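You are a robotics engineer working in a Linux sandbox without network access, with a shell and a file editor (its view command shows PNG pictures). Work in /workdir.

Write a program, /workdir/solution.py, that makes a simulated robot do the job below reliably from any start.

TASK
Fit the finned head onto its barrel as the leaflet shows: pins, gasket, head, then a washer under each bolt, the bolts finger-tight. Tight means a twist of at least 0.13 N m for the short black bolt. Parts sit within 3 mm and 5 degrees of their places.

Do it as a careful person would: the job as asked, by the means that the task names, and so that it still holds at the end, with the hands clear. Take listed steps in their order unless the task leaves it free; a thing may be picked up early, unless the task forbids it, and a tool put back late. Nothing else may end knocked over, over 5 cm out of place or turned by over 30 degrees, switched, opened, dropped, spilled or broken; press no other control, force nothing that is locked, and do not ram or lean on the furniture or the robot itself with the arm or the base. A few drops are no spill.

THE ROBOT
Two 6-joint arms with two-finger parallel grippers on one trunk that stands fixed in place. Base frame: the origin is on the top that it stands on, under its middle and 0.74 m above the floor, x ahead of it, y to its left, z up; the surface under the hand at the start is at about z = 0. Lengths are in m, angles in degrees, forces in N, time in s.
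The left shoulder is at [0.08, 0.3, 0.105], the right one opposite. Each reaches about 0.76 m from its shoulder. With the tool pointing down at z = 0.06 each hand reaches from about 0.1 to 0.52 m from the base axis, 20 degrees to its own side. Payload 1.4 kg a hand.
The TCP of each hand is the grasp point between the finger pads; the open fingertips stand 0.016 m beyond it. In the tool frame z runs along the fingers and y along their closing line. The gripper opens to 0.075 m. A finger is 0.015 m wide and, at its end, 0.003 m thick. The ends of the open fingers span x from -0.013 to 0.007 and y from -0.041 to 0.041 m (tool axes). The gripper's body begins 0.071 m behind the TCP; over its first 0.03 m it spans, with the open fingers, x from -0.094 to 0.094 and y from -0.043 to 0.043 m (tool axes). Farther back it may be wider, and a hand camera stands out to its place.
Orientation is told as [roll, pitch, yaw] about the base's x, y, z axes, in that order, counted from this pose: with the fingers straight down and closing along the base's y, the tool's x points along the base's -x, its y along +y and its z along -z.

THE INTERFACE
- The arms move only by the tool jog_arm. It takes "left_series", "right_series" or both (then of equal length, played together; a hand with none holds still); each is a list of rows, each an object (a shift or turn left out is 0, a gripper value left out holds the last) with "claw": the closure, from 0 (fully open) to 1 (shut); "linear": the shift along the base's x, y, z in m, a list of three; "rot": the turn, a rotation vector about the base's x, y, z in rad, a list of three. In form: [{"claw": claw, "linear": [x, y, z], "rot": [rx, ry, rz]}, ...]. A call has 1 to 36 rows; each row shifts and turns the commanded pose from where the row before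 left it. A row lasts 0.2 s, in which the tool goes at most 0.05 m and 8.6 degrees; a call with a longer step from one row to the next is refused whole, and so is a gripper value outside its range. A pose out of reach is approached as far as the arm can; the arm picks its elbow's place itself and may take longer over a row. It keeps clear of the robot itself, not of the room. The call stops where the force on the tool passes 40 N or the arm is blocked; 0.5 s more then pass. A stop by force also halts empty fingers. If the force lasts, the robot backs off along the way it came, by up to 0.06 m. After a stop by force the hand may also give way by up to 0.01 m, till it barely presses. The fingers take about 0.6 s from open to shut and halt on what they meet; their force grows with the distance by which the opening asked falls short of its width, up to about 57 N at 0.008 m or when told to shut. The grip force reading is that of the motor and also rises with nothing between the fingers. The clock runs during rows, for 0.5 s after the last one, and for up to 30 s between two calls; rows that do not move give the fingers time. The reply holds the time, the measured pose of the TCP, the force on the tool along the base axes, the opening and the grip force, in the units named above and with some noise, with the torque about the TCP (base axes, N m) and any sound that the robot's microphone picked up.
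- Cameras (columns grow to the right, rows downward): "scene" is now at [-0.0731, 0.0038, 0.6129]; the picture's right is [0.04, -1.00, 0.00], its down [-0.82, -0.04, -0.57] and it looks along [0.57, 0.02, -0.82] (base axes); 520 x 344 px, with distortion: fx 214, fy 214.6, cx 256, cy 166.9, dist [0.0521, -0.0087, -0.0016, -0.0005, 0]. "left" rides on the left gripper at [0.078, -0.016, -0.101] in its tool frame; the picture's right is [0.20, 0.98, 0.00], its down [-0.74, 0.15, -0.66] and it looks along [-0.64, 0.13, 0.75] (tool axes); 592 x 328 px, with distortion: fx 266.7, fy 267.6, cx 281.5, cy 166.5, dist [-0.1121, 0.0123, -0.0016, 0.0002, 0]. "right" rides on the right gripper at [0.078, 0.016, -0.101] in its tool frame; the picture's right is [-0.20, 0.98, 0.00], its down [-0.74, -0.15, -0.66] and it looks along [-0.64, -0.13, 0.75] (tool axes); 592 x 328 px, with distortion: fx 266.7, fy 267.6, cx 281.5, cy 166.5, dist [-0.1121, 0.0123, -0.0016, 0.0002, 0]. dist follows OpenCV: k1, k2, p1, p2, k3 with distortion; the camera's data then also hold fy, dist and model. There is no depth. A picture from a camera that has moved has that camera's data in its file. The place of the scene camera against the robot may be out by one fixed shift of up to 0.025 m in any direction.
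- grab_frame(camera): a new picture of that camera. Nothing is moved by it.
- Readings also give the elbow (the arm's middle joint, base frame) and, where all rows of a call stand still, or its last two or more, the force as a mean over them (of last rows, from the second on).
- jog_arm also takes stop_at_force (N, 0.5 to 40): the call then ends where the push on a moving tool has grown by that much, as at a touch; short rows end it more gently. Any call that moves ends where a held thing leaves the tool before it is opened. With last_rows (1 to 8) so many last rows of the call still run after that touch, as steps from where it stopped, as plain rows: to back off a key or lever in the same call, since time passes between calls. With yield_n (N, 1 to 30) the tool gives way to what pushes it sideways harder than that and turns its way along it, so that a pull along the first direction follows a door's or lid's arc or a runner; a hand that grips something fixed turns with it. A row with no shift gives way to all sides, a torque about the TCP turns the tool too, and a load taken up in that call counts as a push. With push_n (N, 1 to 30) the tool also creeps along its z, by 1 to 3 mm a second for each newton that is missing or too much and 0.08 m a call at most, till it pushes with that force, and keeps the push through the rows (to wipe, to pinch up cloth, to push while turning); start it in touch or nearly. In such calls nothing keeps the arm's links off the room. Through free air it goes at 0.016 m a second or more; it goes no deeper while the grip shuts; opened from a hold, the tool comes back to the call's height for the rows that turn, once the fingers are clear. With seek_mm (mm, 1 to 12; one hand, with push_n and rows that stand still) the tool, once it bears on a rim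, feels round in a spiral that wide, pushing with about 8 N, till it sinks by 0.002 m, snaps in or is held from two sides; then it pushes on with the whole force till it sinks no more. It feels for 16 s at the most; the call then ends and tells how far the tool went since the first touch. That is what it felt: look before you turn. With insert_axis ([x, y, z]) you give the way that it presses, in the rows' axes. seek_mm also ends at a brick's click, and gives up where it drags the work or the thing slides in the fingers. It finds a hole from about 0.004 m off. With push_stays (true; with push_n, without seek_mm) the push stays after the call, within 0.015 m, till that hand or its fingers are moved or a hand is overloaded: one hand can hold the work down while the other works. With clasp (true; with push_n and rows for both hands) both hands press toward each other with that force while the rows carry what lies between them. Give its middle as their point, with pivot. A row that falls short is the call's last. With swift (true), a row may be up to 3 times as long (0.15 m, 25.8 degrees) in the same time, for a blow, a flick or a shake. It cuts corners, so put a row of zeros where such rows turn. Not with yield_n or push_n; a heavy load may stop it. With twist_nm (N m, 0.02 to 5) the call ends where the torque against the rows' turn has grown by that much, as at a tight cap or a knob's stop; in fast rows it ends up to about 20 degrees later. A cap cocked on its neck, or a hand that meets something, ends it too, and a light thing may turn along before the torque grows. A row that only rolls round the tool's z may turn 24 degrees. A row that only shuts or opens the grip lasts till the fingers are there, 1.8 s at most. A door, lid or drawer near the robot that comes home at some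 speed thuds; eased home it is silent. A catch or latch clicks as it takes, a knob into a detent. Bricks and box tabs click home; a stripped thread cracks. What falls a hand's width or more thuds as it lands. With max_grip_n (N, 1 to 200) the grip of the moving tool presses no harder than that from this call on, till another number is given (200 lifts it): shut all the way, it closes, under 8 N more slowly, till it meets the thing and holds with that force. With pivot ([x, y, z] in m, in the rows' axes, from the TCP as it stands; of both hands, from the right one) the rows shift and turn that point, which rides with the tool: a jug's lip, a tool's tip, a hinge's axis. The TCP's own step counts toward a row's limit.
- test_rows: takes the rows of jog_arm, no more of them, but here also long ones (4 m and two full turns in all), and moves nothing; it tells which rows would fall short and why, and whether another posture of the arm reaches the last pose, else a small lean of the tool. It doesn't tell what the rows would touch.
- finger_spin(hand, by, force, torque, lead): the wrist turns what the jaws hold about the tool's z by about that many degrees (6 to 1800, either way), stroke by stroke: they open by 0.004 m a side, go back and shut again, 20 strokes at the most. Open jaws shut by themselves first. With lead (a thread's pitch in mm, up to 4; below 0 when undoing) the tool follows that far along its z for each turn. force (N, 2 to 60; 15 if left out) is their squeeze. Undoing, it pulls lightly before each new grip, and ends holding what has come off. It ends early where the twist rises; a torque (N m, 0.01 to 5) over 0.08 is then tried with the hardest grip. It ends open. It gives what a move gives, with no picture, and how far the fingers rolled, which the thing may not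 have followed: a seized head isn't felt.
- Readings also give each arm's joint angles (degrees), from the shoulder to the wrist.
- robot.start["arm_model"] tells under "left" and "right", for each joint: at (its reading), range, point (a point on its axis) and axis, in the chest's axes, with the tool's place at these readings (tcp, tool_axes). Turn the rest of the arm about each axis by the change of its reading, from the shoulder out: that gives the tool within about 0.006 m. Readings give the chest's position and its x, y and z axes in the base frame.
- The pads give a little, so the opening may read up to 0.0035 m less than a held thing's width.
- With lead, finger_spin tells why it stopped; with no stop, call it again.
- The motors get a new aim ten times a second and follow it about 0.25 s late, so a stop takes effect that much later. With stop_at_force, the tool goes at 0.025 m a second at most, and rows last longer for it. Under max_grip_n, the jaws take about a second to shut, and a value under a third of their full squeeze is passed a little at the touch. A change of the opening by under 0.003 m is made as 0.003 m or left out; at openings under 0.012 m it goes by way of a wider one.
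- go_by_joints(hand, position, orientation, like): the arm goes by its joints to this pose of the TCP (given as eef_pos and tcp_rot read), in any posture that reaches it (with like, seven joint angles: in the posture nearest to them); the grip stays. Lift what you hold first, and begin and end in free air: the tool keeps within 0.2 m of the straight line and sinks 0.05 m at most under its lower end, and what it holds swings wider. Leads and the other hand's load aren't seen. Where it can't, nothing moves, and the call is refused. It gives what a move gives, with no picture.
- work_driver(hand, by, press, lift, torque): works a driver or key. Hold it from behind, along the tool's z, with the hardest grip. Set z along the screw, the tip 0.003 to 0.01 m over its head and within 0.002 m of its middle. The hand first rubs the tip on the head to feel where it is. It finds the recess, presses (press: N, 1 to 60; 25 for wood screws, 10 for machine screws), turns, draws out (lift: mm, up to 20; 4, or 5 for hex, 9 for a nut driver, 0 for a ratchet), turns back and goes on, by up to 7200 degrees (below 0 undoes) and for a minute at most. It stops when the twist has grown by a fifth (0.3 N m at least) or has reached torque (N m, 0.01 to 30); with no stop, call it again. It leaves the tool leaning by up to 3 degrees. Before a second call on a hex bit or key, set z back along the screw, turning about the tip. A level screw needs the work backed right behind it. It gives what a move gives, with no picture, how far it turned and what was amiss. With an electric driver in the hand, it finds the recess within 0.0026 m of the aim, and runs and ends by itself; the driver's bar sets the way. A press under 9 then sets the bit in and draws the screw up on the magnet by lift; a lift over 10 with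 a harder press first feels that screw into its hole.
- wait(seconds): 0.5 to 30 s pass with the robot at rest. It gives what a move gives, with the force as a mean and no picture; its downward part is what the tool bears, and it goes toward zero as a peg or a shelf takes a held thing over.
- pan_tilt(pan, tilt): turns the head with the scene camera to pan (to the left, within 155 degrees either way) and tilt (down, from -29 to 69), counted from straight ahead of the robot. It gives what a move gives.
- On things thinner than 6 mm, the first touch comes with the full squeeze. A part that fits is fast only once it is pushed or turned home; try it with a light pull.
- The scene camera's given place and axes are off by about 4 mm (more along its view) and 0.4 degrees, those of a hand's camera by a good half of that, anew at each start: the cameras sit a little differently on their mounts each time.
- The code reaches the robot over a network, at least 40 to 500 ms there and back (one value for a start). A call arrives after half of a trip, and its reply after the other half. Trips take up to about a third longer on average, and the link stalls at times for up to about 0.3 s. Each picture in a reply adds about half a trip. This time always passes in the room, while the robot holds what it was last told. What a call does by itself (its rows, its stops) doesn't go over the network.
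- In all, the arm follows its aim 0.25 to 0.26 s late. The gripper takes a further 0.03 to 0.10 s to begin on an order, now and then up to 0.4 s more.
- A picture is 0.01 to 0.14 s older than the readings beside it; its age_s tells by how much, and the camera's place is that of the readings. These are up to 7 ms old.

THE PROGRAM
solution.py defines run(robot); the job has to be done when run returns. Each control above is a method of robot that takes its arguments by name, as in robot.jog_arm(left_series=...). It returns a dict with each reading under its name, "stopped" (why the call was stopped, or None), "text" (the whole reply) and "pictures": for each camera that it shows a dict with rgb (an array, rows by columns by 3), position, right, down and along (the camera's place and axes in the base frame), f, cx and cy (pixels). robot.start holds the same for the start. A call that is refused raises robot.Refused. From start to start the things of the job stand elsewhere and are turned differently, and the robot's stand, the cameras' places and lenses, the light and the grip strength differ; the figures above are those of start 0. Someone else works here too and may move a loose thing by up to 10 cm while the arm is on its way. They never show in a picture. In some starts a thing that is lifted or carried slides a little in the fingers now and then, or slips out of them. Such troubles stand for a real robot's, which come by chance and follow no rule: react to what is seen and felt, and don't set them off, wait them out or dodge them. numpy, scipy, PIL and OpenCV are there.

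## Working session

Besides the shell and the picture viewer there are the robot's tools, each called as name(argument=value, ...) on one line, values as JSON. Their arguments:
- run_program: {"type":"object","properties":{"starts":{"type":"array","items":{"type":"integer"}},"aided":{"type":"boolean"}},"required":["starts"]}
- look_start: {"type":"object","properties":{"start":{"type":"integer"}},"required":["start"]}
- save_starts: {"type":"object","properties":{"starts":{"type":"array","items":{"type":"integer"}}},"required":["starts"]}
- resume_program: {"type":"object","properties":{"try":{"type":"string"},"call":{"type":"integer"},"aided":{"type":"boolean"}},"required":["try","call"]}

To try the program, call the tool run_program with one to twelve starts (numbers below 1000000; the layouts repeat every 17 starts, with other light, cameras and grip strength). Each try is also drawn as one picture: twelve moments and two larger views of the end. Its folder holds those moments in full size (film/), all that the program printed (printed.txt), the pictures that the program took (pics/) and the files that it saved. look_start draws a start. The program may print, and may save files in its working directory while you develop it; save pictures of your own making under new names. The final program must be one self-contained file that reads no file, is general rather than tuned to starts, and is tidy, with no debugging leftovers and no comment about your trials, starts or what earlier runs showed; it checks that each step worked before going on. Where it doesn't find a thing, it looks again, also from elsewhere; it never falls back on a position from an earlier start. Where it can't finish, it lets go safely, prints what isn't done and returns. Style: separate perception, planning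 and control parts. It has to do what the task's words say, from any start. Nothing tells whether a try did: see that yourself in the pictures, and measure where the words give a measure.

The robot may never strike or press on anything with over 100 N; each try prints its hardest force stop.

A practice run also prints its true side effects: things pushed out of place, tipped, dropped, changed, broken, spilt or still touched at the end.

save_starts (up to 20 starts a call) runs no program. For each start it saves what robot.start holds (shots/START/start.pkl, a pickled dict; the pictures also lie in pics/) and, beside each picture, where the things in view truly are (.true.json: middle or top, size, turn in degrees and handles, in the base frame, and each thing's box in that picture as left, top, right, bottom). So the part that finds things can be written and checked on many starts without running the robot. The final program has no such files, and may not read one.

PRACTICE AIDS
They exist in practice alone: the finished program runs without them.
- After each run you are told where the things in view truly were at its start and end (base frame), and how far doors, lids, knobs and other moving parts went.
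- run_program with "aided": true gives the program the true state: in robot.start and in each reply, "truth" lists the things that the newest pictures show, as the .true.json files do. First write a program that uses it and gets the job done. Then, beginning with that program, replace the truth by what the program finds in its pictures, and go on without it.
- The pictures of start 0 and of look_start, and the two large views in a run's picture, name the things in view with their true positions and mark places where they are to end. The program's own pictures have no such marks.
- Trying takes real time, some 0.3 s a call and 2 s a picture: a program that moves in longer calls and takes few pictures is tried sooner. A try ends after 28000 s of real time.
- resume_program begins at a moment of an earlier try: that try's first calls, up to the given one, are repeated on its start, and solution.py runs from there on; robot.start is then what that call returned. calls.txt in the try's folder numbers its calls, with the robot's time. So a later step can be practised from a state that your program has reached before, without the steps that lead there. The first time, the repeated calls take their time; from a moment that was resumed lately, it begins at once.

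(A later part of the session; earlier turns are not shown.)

```bash
cd /workdir/dev; cat m/h_work.py
```

```text
# ---------------------------------------------------------------- control: moving about and looking

LANDMARKS = ("barrel", "gasket", "head", "gasket board", "bolt board")
SMALL_THINGS_LAYER = Block.on(np.eye(4), 0.3, 0, 0, 0.07, 1, 1)


class Workplace:
    """Both arms at the table: leads them about, and finds out with their cameras what is where."""

    def __init__(self, robot):
        self.robot = robot
        self.arms = [Arm(robot, side) for side in ("left", "right")]
        self.arms[0].partner, self.arms[1].partner = self.arms[::-1]
        self.calibration = Calibration([arm.kin for arm in self.arms])
        self.bench, self.scene_offset, self.posts = Bench(), np.zeros(3), {}
        self.last_seen, self.doubts_barrel = {}, False

    def nearer_first(self, point):
        return sorted(self.arms, key=lambda arm: norm(point - arm.kin.base))

    def obstacles(self, arm, but=(), other_at=None):
        other = arm.partner
        return [TABLE, MAST, *arm_blocks(other.kin, other.q if other_at is None else other_at, other.width, ARMS_APART),
                *self.bench.blocks(but)]

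    def room(self, arm, width=0.0):
        load = arm.part and np.vstack([block.corners() for block in arm.part.blocks()])
        return Room(arm.kin, [*self.obstacles(arm), SMALL_THINGS_LAYER], max(arm.width, width), load)

    def apart(self, arm, q, other_q):
        """How much room an arm has from the other one."""
        other = arm.partner
        return Room(arm.kin, arm_blocks(other.kin, other_q, other.width, ARMS_APART), arm.width).round_all(q)

    def go(self, arm, q, **options):
        """Leads an arm through free air; sends the other one to its rest if that is in the way."""
        if np.abs(q - arm.q).max() < 1.5:
            return
        other, width = arm.partner, max(arm.width, options.get("width") or 0)
        if other.part is None and self.apart(arm, q, other.q) < 0.015:
            self.park(other)
        try:
            way = self.room(arm, width).route(arm.q, q)
        except NoRoom:
            if other.part is not None or np.abs(other.q - PARKED).max() < 5:
                raise
            other.travel(self.room(other).route(other.q, PARKED))
            way = self.room(arm, width).route(arm.q, q)
        arm.travel(way, **options)

    def park(self, arm):
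        self.go(arm, PARKED)

    def aligned_picture(self, arm, things, hulls=()):
        """A picture by which the hand's pose has been set right against known things, and whether that worked."""
        picture = arm.picture()
        leeway = spread(2, 0.4) if things == [self.bench["barrel"]] else spread(0.8, 0.2)
        correction = self.bench.register(picture.without(hulls), things, leeway)
        if correction is not None:
            picture.pose, arm.fix = correction @ picture.pose, correction @ arm.fix
        return picture, correction is not None

    # -- the large things

    def scene_pictures(self):
        for pan, tilt in ((0, 55), (25, 60), (-25, 60), (0, 42)):
            self.robot.pan_tilt(pan=pan, tilt=tilt)
            picture = Picture(self.robot.grab_frame(camera="scene")["pictures"]["scene"])
            picture.pose = shift(*self.scene_offset) @ picture.pose
            yield picture

    def find_from_afar(self, names):
        """Finds large things roughly with the scene camera, whose place is set right by what is known."""
        poses, shapes = {}, {**SHAPES, **{thing.name: thing.outline for thing in self.bench.things}}
        for picture in self.scene_pictures():
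            known = [thing for thing in self.bench.all(*LANDMARKS) if thing.name not in names]
            if known:
                correction = self.bench.register(picture, known, spread(6, 0.4))
                picture.pose = picture.pose if correction is None else correction @ picture.pose
            elif "barrel" not in poses:
                barrel = find_large(picture, "barrel", shapes["barrel"])
                self.scene_offset[2] = 0 if barrel is None else DECK_Z - barrel[2, 3]
                picture.pose = shift(*self.scene_offset) @ picture.pose
            for name in names:
                pose = None if name in poses else find_large(picture, name, shapes[name])
                if pose is not None:
                    poses[name] = upright(*pose[:2, 3], LEVELS[name], yaw_of(pose))
            if len(poses) == len(names):
                return poses
        raise Trouble("not found: " + ", ".join(name for name in names if name not in poses))

    def fit_large(self, picture, thing):
        shape = self.bench.shape(thing)
        if self.calibration.count(kin=picture.kin) < 2:
            return locate(picture, [thing.pose], shape, 56)
        fit = track([picture], thing.pose, shape, spread(3, 0.7), (5, 4, 3, 2, 2))
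        if fit.score > 0.75 and self.calibration.count(thing=thing):
            return fit
        poses = [thing.pose @ turn(2, yaw) for yaw in (-4, -2, 0, 2, 4)]
        anew = locate_level(picture, poses, shape, 28, spread((10, 10, 3), (0.7, 0.7, 3)))
        return anew if anew.score > fit.score + 0.05 else fit

    def sight(self, picture, things):
        """Fits the large things that a hand's picture shows; gives those that were found."""
        found = []
        for thing in things:
            eye, others = picture.pose[:3, 3], self.bench.blocks([thing])
            edges = place(thing.pose, thing.outline(place(inv(thing.pose), eye))[:, :3])
            least = 0.35 if "board" in thing.name else 0.5
            if norm(eye - thing.pose[:3, 3]) > 0.42 or view_of(picture, picture.pose, edges, others).mean() < least:
                continue
            fit = self.fit_large(picture, thing)
            fit.score < 0.7 and say(thing.name, 'score %.2f shown %.2f' % (fit.score, fit.shown), untwist(inv(thing.pose) @ fit.pose) / U6)  # DEV
            if fit.score > 0.6 and fit.shown > 0.3:
                self.calibration.add(picture, thing, fit)
                found.append(thing)
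                self.check_front(picture, thing, fit)
        return found

    def check_front(self, picture, thing, fit):
        if thing.name in FRONTS and not thing.fitted:
            exact = copy.copy(picture)
            exact.pose = thing.pose @ inv(self.calibration.sightings[-1][3])
            thing.front_evidence += front_evidence(exact, thing, self.bench.blocks([thing]))
            if thing.front_evidence < 0:
                self.calibration.turn_round(thing)

    def go_to_best(self, arm, views, merit, wanted, allowed=lambda q: True):
        """Takes the hand's camera to the best of some viewpoints that has room."""
        room = self.room(arm)
        ranked = [q for q, _ in sorted(views, key=lambda v: np.abs(v[0] - arm.q).max() / 4000 - merit(*v))]
        for need in (wanted, 0.7 * wanted):
            for q in itertools.islice((q for q in ranked if room.round_all(q) > need and allowed(q)), 4):
                try:
                    way = room.route(arm.q, q, need)
                except NoRoom:
                    continue
                if np.abs(q - arm.q).max() > 1:
                    arm.travel(way)
                return
        raise NoRoom("no place to look from")

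    def calibrate(self, arm):
        """Looks at the barrel from several postures, which shows how the arm differs from its readings."""
        barrel, pictures = self.bench["barrel"], []
        deck = place(barrel.pose, DECK_OUTLINE[::6, :3])
        views = [(q, camera) for q, camera in viewpoints(arm.kin, [barrel.pose[:3, 3]], (0.17, 0.27), (-10, 30))
                 if unit(camera[:3, 3] - barrel.pose[:3, 3])[2] > 0.6 and view_of(arm.lens, camera, deck, []).mean() > 0.9]
        for _ in range(6):
            first = not pictures
            self.go_to_best(arm, views, lambda q, _: self.calibration.gain(arm.kin, q, barrel) / 16
                            - first * norm(q[4:] - (90, 0)) / 300, (0.06, 0.04, 0.03)[len(pictures)])
            picture = arm.picture()
            views = [view for view in views if np.abs(view[0] - arm.q).max() > 10]
            if self.sight(picture, [barrel]):
                self.scene_offset[:2] = (barrel.pose - barrel.first_pose)[:2, 3]
                for thing in self.bench.things:
                    if not self.calibration.count(thing=thing):
                        thing.pose = shift(*self.scene_offset[:2]) @ thing.first_pose
                if not first:
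                    self.sight(picture, self.bench.all(*LANDMARKS[1:]))
                pictures.append(picture)
            if len(pictures) == 3:
                return pictures
        raise Trouble(f"the {arm.side} hand's camera doesn't find the barrel")

    def make_sure_of_front(self, thing):
        """Looks at a thing from further sides till it is plain which way its front points."""
        for arm in self.nearer_first(thing.pose[:3, 3]) * 2:
            if thing.front_evidence > 0.45 and self.calibration.count(thing=thing):
                return
            others = self.bench.blocks([thing])
            edges = place(thing.pose, thing.outline(Z)[::5, :3])

            def merit(_, camera):
                fronts = [front_view(arm.lens, camera, thing.pose @ turn(2, yaw), thing.name, others) for yaw in (0, 180)]
                return max(fronts) + 2 * min(view_of(arm.lens, camera, edges, others).mean(), 0.8)
            self.park(arm.partner)
            views = [view for view in viewpoints(arm.kin, [edges.mean(0)], (0.17, 0.3), (-10, 45))
                     if np.abs(view[0] - arm.q).max() > 15]
            self.go_to_best(arm, views, merit, 0.03)
            self.sight(arm.picture(), self.bench.all(*LANDMARKS))
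        if thing.front_evidence < 0.15:
            raise Trouble(f"the front of the {thing.name} can't be made out")

    def find_again(self, name):
        """Finds a large thing that isn't where it was; the barrel keeps what has been fitted to it."""
        for arm in self.arms:
            self.park(arm)
        thing = Thing(name, self.find_from_afar([name])[name])
        for old in self.bench.all(name):
            if norm((thing.pose - old.pose)[:2, 3]) < 0.01:
                return
            self.bench.things.remove(old)
            thing = Thing(name, min((thing.pose, thing.pose @ turn(2, 180)), key=lambda pose: norm(pose - old.pose)))
            thing.fitted, thing.front_evidence, self.posts = old.fitted, bool(old.fitted), {}
        self.bench.things.append(thing)
        self.make_sure_of_front(thing)

    def view_stack(self, arm, marks, cover, hulls=(), liking=lambda camera: 0, allowed=lambda q: True, aligning=True):
        """A picture from a place where the hand's camera sees some points on or over the stack, and the stack to align it by."""
        barrel = self.bench["barrel"]
        stack, others = place(barrel.pose, barrel.outline(Z)[::8, :3]), self.bench.blocks([barrel]) * aligning
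        if arm not in self.posts:
            self.posts[arm] = list(viewpoints(arm.kin, [barrel.pose[:3, 3] + 0.03 * Z], (0.16, 0.42), (-15, 55), 2500, 150))

        def shown(camera):
            return view_of(arm.lens, camera, marks, cover).mean(), view_of(arm.lens, camera, stack, others).mean()

        def merit(_, camera):
            sight = marks.mean(0) - camera[:3, 3]
            return (2 * np.minimum(shown(camera), (1, 0.85)).sum() - 4 * max(norm(sight), 0.17)
                    - 2 * abs(unit(sight)[2] + 0.65) + liking(camera))
        views = self.posts[arm] + [(arm.q, arm.kin.true(arm.q) @ arm.kin.mount)]
        views = [(q, camera) for q, camera in views if min(shown(camera)) > 0.35]
        for _ in range(3):
            self.go_to_best(arm, views, merit, 0.03, allowed)
            picture, aligned = self.aligned_picture(arm, [barrel], hulls) if aligning else (arm.picture(), True)
            if aligned:
                say('   view merit %.2f' % merit(0, picture.pose), 'sight', marks.mean(0) - picture.pose[:3, 3])  # DEV
                return picture
            views = [view for view in views if np.abs(view[0] - arm.q).max() > 20]
        self.doubts_barrel = True
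        raise Trouble("the barrel isn't where it was")

    def seat_pictures(self, part):
        """Pictures from two sides of a place on the stack where a part may be."""
        marks, cover = place(part.pose, marks_of(part.name)), self.bench.blocks()
        marks = marks[np.min([block.distance(marks) for block in cover], 0) > 0]
        arm, pictures = self.nearer_first(part.middle)[0], []

        def liking(camera):
            return sum(2 * min(norm((camera - picture.pose)[:3, 3]) / 0.15, 1) for picture in pictures)
        with self.bench.supposing(part):
            self.park(arm.partner)
            for _ in range(2):
                pictures.append(self.view_stack(arm, marks, cover, liking=liking, aligning=part.name not in FRONTS))
        return pictures

    # -- the small parts

    def comb(self, arm, middle, half, count, pictures=(), calibrating=False):
        """Takes pictures till the table round a place has been seen from several sides."""
        grid = box_corners(*[np.arange(-h - 0.1, h + 0.101, 0.02) for h in half], [0])
        weights = np.exp(-norm(np.maximum(np.abs(grid[:, :2]) - half, 0), axis=1) / 0.08)
        spots, blocks, pictures = place(middle, grid), self.bench.blocks(), list(pictures)
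        tops = heights([block for thing in self.bench.all(*LANDMARKS) for block in thing.blocks()], spots)
        spots[:, 2] = tops + 0.012
        weights = weights * within_reach(spots) * np.where(tops > 0.037, 3, 1) * (tops < 0.0385)
        spots, weights = spots[weights > 0], weights[weights > 0]
        coverage = Coverage(spots, weights, blocks)
        views = list(viewpoints(arm.kin, spots[weights > 0.5 * min(weights.max(), 1)], (0.2, 0.3), (-25, 15)))
        for picture in pictures:
            coverage.add(picture)
        for _ in range(count):
            self.go_to_best(arm, views, lambda _, camera: coverage.gain(arm.lens, camera), 0.03)
            pictures.append(arm.picture())
            if calibrating:
                self.sight(pictures[-1], self.bench.all(*LANDMARKS))
            coverage.add(pictures[-1])
        return pictures

    def align(self, pictures):
        for picture in pictures:
            picture.pose = picture.kin.true(picture.q) @ picture.kin.mount
            correction = self.bench.register(picture, self.bench.all(*LANDMARKS), spread(1.2, 0.3))
            picture.pose = picture.pose if correction is None else correction @ picture.pose

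    def missing(self, name):
        """How many parts of a kind are neither fitted nor known to lie somewhere."""
        return len(SEATS[name]) - len(self.bench.known(name))

    def note_parts(self, name, pictures, middle, radius, on_stack=False):
        """Adds the parts that some pictures show round a place to what is known."""
        for part in PartFinder(name, pictures, self.bench, on_stack).find(middle, radius):
            part.trust -= 0.1 * sum(overlap(part, other) for other in self.bench.disproved if other.name == name)
            say('   candidate', name, '%.2f' % part.trust, part.middle * 1e3, 'L' * bool(lies(part.pose)), dev_miss(part)) if part.trust > 0.6 else None  # DEV
            if part.trust > SURE and self.missing(name) and not any(overlap(part, other) for other in self.bench.known(name)):
                self.bench.things.append(part)

    def search_for(self, name):
        """Looks for missing small parts: round where one was last, then all over the table."""
        wanted, last_seen = self.missing(name), self.last_seen[name] * (1, 1, 0)
        tiles = sorted(box_corners((0.3, 0.46), (-0.42, -0.21, 0, 0.21, 0.42), [0]), key=lambda p: norm(p - last_seen))
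        for middle in ([last_seen] * 2 + tiles) * 2:
            arm = self.nearer_first(middle)[0]
            self.park(arm.partner)
            pictures = self.comb(arm, shift(*middle), (0.09, 0.09), 4)
            self.align(pictures)
            self.note_parts(name, pictures, middle, 0.2)
            if self.missing(name) < wanted:
                return
        raise Failure(f"a {name} is nowhere to be found")

    def look_at_hands(self):
        """Finds how the cameras sit on the hands, and takes the arms out of the scene camera's view."""
        for arm in self.arms:
            self.calibration.see_fingers(arm.kin, arm.picture(self.robot.start["pictures"][arm.side]), arm.width)
            arm.travel([PARKED])
            self.calibration.see_fingers(arm.kin, arm.picture(), arm.width)
            arm.grip(0.026)
            arm.picture()

    def survey(self):
        """Calibrates the arms and finds everything."""
        for arm in self.arms:
            self.park(arm)
        poses = self.find_from_afar(list(LEVELS))
        self.bench.things = [Thing(name, poses[name]) for name in LEVELS]
        pictures = {}
        for arm, name in zip(self.arms, ("gasket board", "bolt board")):
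            seen = self.calibrate(arm)
            pictures[name] = self.comb(arm, self.bench[name].pose, BODIES[name][0][4:], 6, seen, calibrating=True)
            self.park(arm)
        self.bench["leaflet"].pose = self.find_from_afar(["leaflet"])["leaflet"]
        for board, names in (("gasket board", ["pin"]), ("bolt board", ["washer", "bolt"])):
            self.align(pictures[board])
            for name in names:
                self.last_seen[name] = self.bench[board].pose[:3, 3]
                self.note_parts(name, pictures[board], self.last_seen[name], 0.26)
        for name in FRONTS:
            self.make_sure_of_front(self.bench[name])
```

```bash
cd /workdir/dev; cat m/g_arm.py; cat harness.py
```

```text
# ---------------------------------------------------------------- control: one arm

OPEN_WIDTH = 0.075
# By how many degrees a joint trails its aim: at no load, and for each N m of load.
FRICTION, FRICTION_PER_LOAD = np.array([0.33, 0.34, 0.3, 0.55, 0.53, 0.58]), np.array([0, 0.11, 0.1, 0.28, 0.5, 0])
DROOP = np.array([0, 0.15, 0.2, 0.07, 0, 0])
GIVE = np.array([0.72, 0.7, 0.76, 3.5, 6.0, 4.0])     # degrees for each N m
WEIGHTS = {"pin": 0.15, "gasket": 1.0, "head": 5.5, "washer": 0.1, "bolt": 0.35}
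KICK_GAIN = np.array([0.6, 0.6, 0.63, 0.7, 0.62, 0.45])


class Arm:
    """Moves one arm, whose soft joints stick and lag, and takes its camera's pictures."""

    def __init__(self, robot, side):
        self.robot, self.side = robot, side
        self.kin = Kinematics(side)
        self.reading, self.play = None, np.zeros(6)
        self.read(robot.start)
        self.aim, self.aim_known = self.reading.copy(), False
        self.extra_kick = np.zeros((2, 6))
        self.fix, self.lens = np.eye(4), None
        self.part, self.partner, self.is_shut = None, None, False

    def note(self, reply):
        """Takes in a reply for both arms, since one that rests may creep."""
        for arm in (self, self.partner):
            arm.read(reply)
        return reply

    def read(self, reply):
        """Takes this arm's readings; the rounded joint angles are sharpened by the hand's pose."""
        def value(name):
            return np.array(reply[f"{self.side}_{name}"], float)

        q = np.delete(value("joint angles"), 2)
        read = frame(Rotation.from_euler("xyz", value("tcp_rot"), degrees=True).as_matrix(), value("eef_pos"))
        weight = 1 / spread(0.05, 0.04)
        rows = np.vstack([self.kin.slopes(q) * weight[:, None], np.eye(6) / 0.04])
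        misses = gap(self.kin.nominal(q), read @ FINGERS_DOWN) * weight
        q = q + np.linalg.lstsq(rows, np.r_[misses, np.zeros(6)], rcond=None)[0]
        if self.reading is not None:
            self.play = np.clip(self.play - (q - self.reading), -BACKLASH, BACKLASH)
        self.reading, self.width, self.torque = q, float(value("gripper_width")), value("wrist_torque")
        self.force = value("wrist_force")  # DEV

    @property
    def q(self):
        return self.reading + self.play

    @property
    def pose(self):
        """The hand's pose, with what the last picture has shown to be amiss in this posture."""
        return self.fix @ self.kin.true(self.q)

    def solve(self, pose, margin=0.5):
        q = self.kin.solve(inv(self.fix) @ pose, margin)
        if q is None:
            raise Trouble("a pose is out of the arm's reach")
        return q

    def hulls(self):
        return [place(self.pose, hull) for hull in hand_hulls(self.width)]

    def picture(self, data=None):
        picture = Picture(data or self.robot.grab_frame(camera=self.side)["pictures"][self.side])
        picture.pose, picture.kin, picture.q = self.pose @ self.kin.mount, self.kin, self.q
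        picture.hidden = picture.cover(self.hulls())
        self.lens = picture
        return picture

    # -- the joints' aim

    def load(self, q):
        """The torques from the weight of the part in hand, whose pose counts from the hand's."""
        if self.part is None:
            return np.zeros(6)
        frames = self.kin.links(q)
        return WEIGHTS[self.part.name] * self.kin.levers(frames, place(frames[-1] @ self.part.pose, 0.018 * Z))

    def band(self, q):
        """How far each joint's aim must lead it before it moves."""
        return FRICTION + FRICTION_PER_LOAD * np.abs(self.kin.torques(q) + self.load(q))

    def holding(self, q):
        """The aim at which the joints rest at q with nothing to spare on either side."""
        return q - DROOP - GIVE * self.load(q) + (self.extra_kick[0] - self.extra_kick[1]) / 2

    def dragging(self, q, step):
        return self.holding(q) + self.band(q) * np.clip(step / 0.3, -1, 1)

    def lose_aims(self):
        """Notes that a stop has set the aims of both arms to where they stood."""
        for arm in (self, self.partner):
            arm.aim, arm.aim_known = arm.holding(arm.reading), False

    def regain_aim(self):
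        """Sets the aim afresh after a call that has changed it in a way of its own."""
        if not self.aim_known:
            self.extra_kick[:] = 0
            self.aim = np.clip(self.holding(self.reading), LOWER + 1, UPPER - 1)
            pose = self.kin.nominal(self.aim)
            angles = Rotation.from_matrix((pose @ FINGERS_DOWN)[:3, :3]).as_euler("xyz", degrees=True)
            self.note(self.robot.go_by_joints(hand=self.side, position=list(pose[:3, 3]), orientation=list(angles),
                                              like=list(np.insert(self.aim, 2, 0))))
            self.aim_known = True

    def rows_to(self, start, goal, speed):
        """Rows that carry the joints' aim evenly from start to goal."""
        count = 1
        while True:
            poses = [self.kin.nominal(start + (goal - start) * i / count) for i in range(count + 1)]
            steps = np.array([gap(a, b) for a, b in zip(poses, poses[1:])])
            excess = max(norm(steps[:, :3], axis=1).max() / 0.045, norm(steps[:, 3:], axis=1).max() / 0.14) / speed
            if excess <= 1:
                return [{"linear": list(s[:3]), "rot": list(s[3:])} for s in steps]
            count = max(count + 1, int(count * excess))

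    def run(self, way, speed=1.0, width=None, **options):
        """Leads the joints' aim through waypoints; tells whether the arm was stopped on the way."""
        way = [np.clip(q, LOWER + 0.3, UPPER - 0.3) for q in way]
        speeds = np.broadcast_to(speed, len(way))
        rows = [row for a, b, v in zip([self.aim] + way, way, speeds) for row in self.rows_to(a, b, v)]
        if width is not None:
            self.is_shut = width == 0
            rows[0]["claw"] = float(np.clip(1 - width / OPEN_WIDTH, 0, 1))
        self.aim = way[-1]
        for first in range(0, len(rows), 36):
            reply = self.note(self.robot.jog_arm(**{f"{self.side}_series": rows[first:first + 36]}, **options))
            if reply["stopped"] or "short by" in reply["text"]:
                self.lose_aims()
                return True
        return False

    # -- moves

    def travel(self, way, speed=0.8, width=None):
        """Goes through free air by joint waypoints."""
        self.regain_aim()
        self.extra_kick *= 0.5
        self.fix = np.eye(4)
        goal = way[-1]
        step = goal - ([self.reading] + way)[-2]
        slowing = goal - step * min(1, 3 / max(np.abs(step).max(), 1e-6))
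        aims = [self.holding(q) for corner in way[:-1] for q in (corner, corner)]
        aims += [self.dragging(slowing, step)] + [self.dragging(goal, step)] * 4 + [self.holding(goal)]
        if self.run(aims, [speed] * (len(aims) - 5) + [0.2, 1, 1, 1, 1], width):
            raise Trouble("the arm was stopped on its way")

    def slide(self, goal, speed=0.2, **options):
        """Moves the hand straight to a pose."""
        self.regain_aim()
        start = self.pose
        step = gap(start, goal)
        way = [self.solve(shift(*step[:3] * share) @ turned_about(start, start[:3, 3], step[3:] * share))
               for share in (0.25, 0.5, 0.75, 1)]
        steps = np.diff([self.q] + way, axis=0) * len(way)
        aims = [self.dragging(q, step) for q, step in zip(way, steps)]
        aims = [self.dragging(self.reading, steps[0])] + aims + [aims[-1]] * 2 + [self.holding(way[-1])]
        if self.run(aims, [1] + [speed] * len(way) + [1] * 3, **options):
            raise Trouble("the arm was stopped in a straight move")

    def rise(self, height):
        """Moves the hand straight up or down; at the edge of its reach, by the shoulder alone."""
        goal = shift(0, 0, height) @ self.pose
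        if self.kin.solve(inv(self.fix) @ goal, 1) is None:
            self.lower(-height, 0.2)
        else:
            self.slide(goal)

    def nudge(self, step):
        """Kicks the joints on by small angles, and learns how hard each has to be kicked."""
        start, sign, side = self.reading, np.sign(step), (step < 0).astype(int)
        beyond = np.minimum(np.abs(step) / KICK_GAIN, np.abs(step) + 0.4) + self.extra_kick.mean(0)
        rest = self.holding(start + step)
        kick = self.holding(start) + sign * (1.1 * self.band(start) + beyond)
        rest[0] += sign[0] * 0.8 * FRICTION[0]
        if self.run([kick, kick, rest, rest]):
            raise Trouble("the arm was stopped in a small move")
        short = (step - (self.reading - start)) * sign
        stuck = (short > 0.75 * np.abs(step)) & (step != 0)
        lesson = np.clip(short, -0.8, 0.8) + 0.08 * stuck
        self.extra_kick[side, range(6)] += lesson
        self.extra_kick[1 - side, range(6)] -= np.where(np.abs(lesson) > 0.35, 0.5 * lesson, 0)

    def settle(self, goal, at=PINCH, slack=0.5, height_slack=1.5, twist_slack=2.0, rounds=10):
        """Brings a point on the hand within so many millimetres of where a pose would have it."""
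        for _ in range(rounds):
            miss = np.r_[place(goal, at) - place(self.pose, at), gap(self.pose, goal)[3:]] / spread(1, 1)
            if norm(miss[:2]) < slack and abs(miss[2]) < height_slack and abs(miss[5]) < twist_slack:
                return True
            slopes = self.kin.slopes(self.q, at) / spread(1, 1)[:, None]
            self.nudge(self.cheapest_step(slopes, miss, np.array([slack, slack, height_slack, 1.2, 1.2, twist_slack])))
        return False

    @staticmethod
    def cheapest_step(slopes, miss, slack):
        """The joint step that best cancels a miss, counting how unsurely each joint obeys."""
        scatter = np.array([0.13, 0.16, 0.25, 0.14, 0.09, 0.1])
        slopes, miss = slopes / slack[:, None], miss / slack
        best = np.inf, None
        for used in map(np.array, itertools.product((False, True), repeat=6)):
            if used.any():
                step = np.zeros(6)
                step[used] = np.linalg.lstsq(slopes[:, used], miss, rcond=None)[0]
                unsure = scatter * used * np.clip(0.4 + 2 * np.abs(step), 0, 1.2)
                cost = norm(slopes @ step - miss) ** 2 + norm(slopes * unsure) ** 2
                best = min(best, (cost, step), key=lambda b: b[0])
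        return best[1]

    def lower(self, depth, speed=0.06):
        """Lowers the hand by its shoulder alone, so that it keeps its course; it gives way softly."""
        self.regain_aim()
        step = np.array([0, -depth / self.kin.slopes(self.q, PINCH)[2, 1], 0, 0, 0, 0])
        aim = self.dragging(self.reading + step, step)
        return self.run([self.dragging(self.reading, step), aim, aim, aim], [1, speed, 1, 1])

    def feel_for_hole(self):
        """Presses lightly down and feels round till the part in hand sinks."""
        self.note(self.robot.jog_arm(**{f"{self.side}_series": [{}] * 4}, push_n=4, seek_mm=3, insert_axis=[0, 0, -1]))
        self.lose_aims()

    def rest(self):
        """Stops pressing on whatever the hand touches."""
        self.regain_aim()
        self.run([self.holding(self.reading)] * 2)

    def grip(self, width, force=200):
        self.run([self.aim] * 4, width=width, max_grip_n=force)
        return self.width

    def sweep(self, way, width, force=200):
        """Opens or shuts the fingers, and then leads the joints briskly along a curved way."""
        self.regain_aim()
        steps = np.gradient(np.array(way), axis=0)
        aims = [self.dragging(q, step) for q, step in zip(way, steps)]
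        if self.run([self.aim] + aims + [aims[-1], self.holding(way[-1])], 2.2, width, max_grip_n=force, swift=True):
            raise Trouble("the arm was stopped in a turn")


# ================================================================ dev harness
import sys, pickle, time, traceback
np.set_printoptions(precision=2, suppress=True, linewidth=220)
U6 = spread(1, 1)


class Logged:
    def __init__(s, robot, n0=0):
        s.__dict__.update(robot=robot, start=robot.start, Refused=robot.Refused, n=n0, truth=robot.start.get('truth'), t=0, job=None, f=open('log.pkl', 'wb'))
        pickle.dump(('start', {}, robot.start, {}), s.f)

    def __getattr__(s, name):
        if name.startswith('__'): raise AttributeError(name)
        def call(**k):
            s.n += 1
            DEV['calls'] = DEV.get('calls', 0) + 1; assert DEV['calls'] < DEV.get('max_calls', 1400), 'too many calls'
            extra = {'n': s.n}
            if s.job is not None:
                for a in s.job.arms: extra[a.side] = (a.q.copy(), a.kin.flaws.copy(), a.width, a.aim.copy())
                extra['things'] = [(t.name, t.pose.copy(), [(p.name, p.pose.copy()) for p in t.fitted]) for t in s.job.bench.things]
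            r = getattr(s.robot, name)(**k)
            pickle.dump((name, k, r, extra), s.f); s.f.flush()
            if r.get('truth'): s.truth = r['truth']
            s.t = r.get('time_s', s.t)
            if r.get('stopped'): print('   [stop]', s.n, name, r['stopped'])
            return r
        return call

    def __reduce__(s): return (int, (s.n,))


DEV = {}
def tr(name): return [o for o in DEV['robot'].truth or [] if name in o['name'] and 'yaw' in o]
def say(*a): print('[%d %.0fs c%.0f]' % (DEV['robot'].n, DEV['robot'].t, time.process_time()), *a, flush=True)


class DevPickler(pickle.Pickler):
    def persistent_id(s, o):
        if isinstance(o, type) and globals().get(o.__name__) is o: return o.__name__


class DevUnpickler(pickle.Unpickler):
    def persistent_load(s, name): return globals()[name]


def checkpoint(job, name):
    job.arms[0].note(job.robot.wait(seconds=0.5))
    job.dev_truth = job.robot.truth
    DevPickler(open('ck_%s.pkl' % name, 'wb')).dump(job); say('CHECKPOINT', name, 'call', job.robot.n)


def dev_run(robot, make, body, resume=None):
    sys.stdout = open('out.txt', 'w'); t0 = time.time()
    if resume:
        job = DevUnpickler(open(resume, 'rb')).load(); lr = DEV['robot'] = Logged(robot, job.robot); job.robot = lr
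        lr.truth = lr.truth or job.dev_truth
        for a in job.arms: a.robot = lr
        job.arms[0].partner, job.arms[1].partner = job.arms[::-1]; job.__dict__.setdefault('turned', [0] * 4); job.__dict__.setdefault('tried', {}); job.__dict__.setdefault('doubts_barrel', False); job.posts = {}
        for n in ('pin', 'washer', 'bolt'): job.last_seen.setdefault(n, job.bench['gasket board' if n == 'pin' else 'bolt board'].pose[:3, 3])
        for a in job.arms: a.__dict__.setdefault('is_shut', False)
    else:
        lr = DEV['robot'] = Logged(robot); job = make(lr)
    lr.job = job
    try: body(job)
    except Exception: traceback.print_exc(file=sys.stdout)
    say('end; real %.0f s' % (time.time() - t0))


DEVN = {'pin': 'locating pin', 'washer': 'thick washer', 'bolt': 'short black bolt', 'head': 'finned cylinder head', 'gasket': 'copper head gasket'}
def dev_miss(part):
    """believed minus true, in mm, with the barrel's own offset taken out"""
    r = DEV['robot']; T = [o for o in r.truth or [] if 'yaw' in o]
    for o in T:
        if o['name'] == 'finned cylinder barrel': DEV['barrel'] = o
    C = [o for o in T if o['name'] == DEVN[part.name]]
    if not C or 'barrel' not in DEV: return ''
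    b = DEV['barrel']; W = upright(*b['centre'][:2], DECK_Z, b['yaw']); B = r.job.bench['barrel'].pose
    mid = place(part.pose, {'gasket': (0, -.011, -.001), 'head': (0, 0, .028)}[part.name]) if part.name in FRONTS else part.middle
    mid = place(W @ inv(B), mid) if norm((mid - B[:3, 3])[:2]) < 0.08 else mid + (W - B)[:3, 3]
    o = min(C, key=lambda o: norm(o['centre'] - mid))
    return '{vs true %s tilt %s}' % (((mid - o['centre']) * 1e3).round(1), o['tilt'])


def dev_retry(trace=False):
    if trace: print('   at', [(f.name, f.lineno) for f in traceback.extract_tb(sys.exc_info()[2])])
    DEV['retries'] = DEV.get('retries', 0) + 1
    assert DEV['retries'] <= DEV.get('allow', 4), 'too many retries'


STEPS = [(n, k) for n in ('pin', 'gasket', 'head', 'washer', 'bolt') for k in range(len(SEATS[n]))] + [('spin', k) for k in (0, 2, 1, 3)]
def dev_steps(j, first=0, last=99):
    for i, (n, k) in list(enumerate(STEPS))[first:last]:
        say('=====', i, n, k)
        if n == 'spin': j.persist(j.tighten, k, tries=5)
        else: j.persist(j.fit_part, n, k, tries=10)
        checkpoint(j, 's%d' % (i + 1))
```

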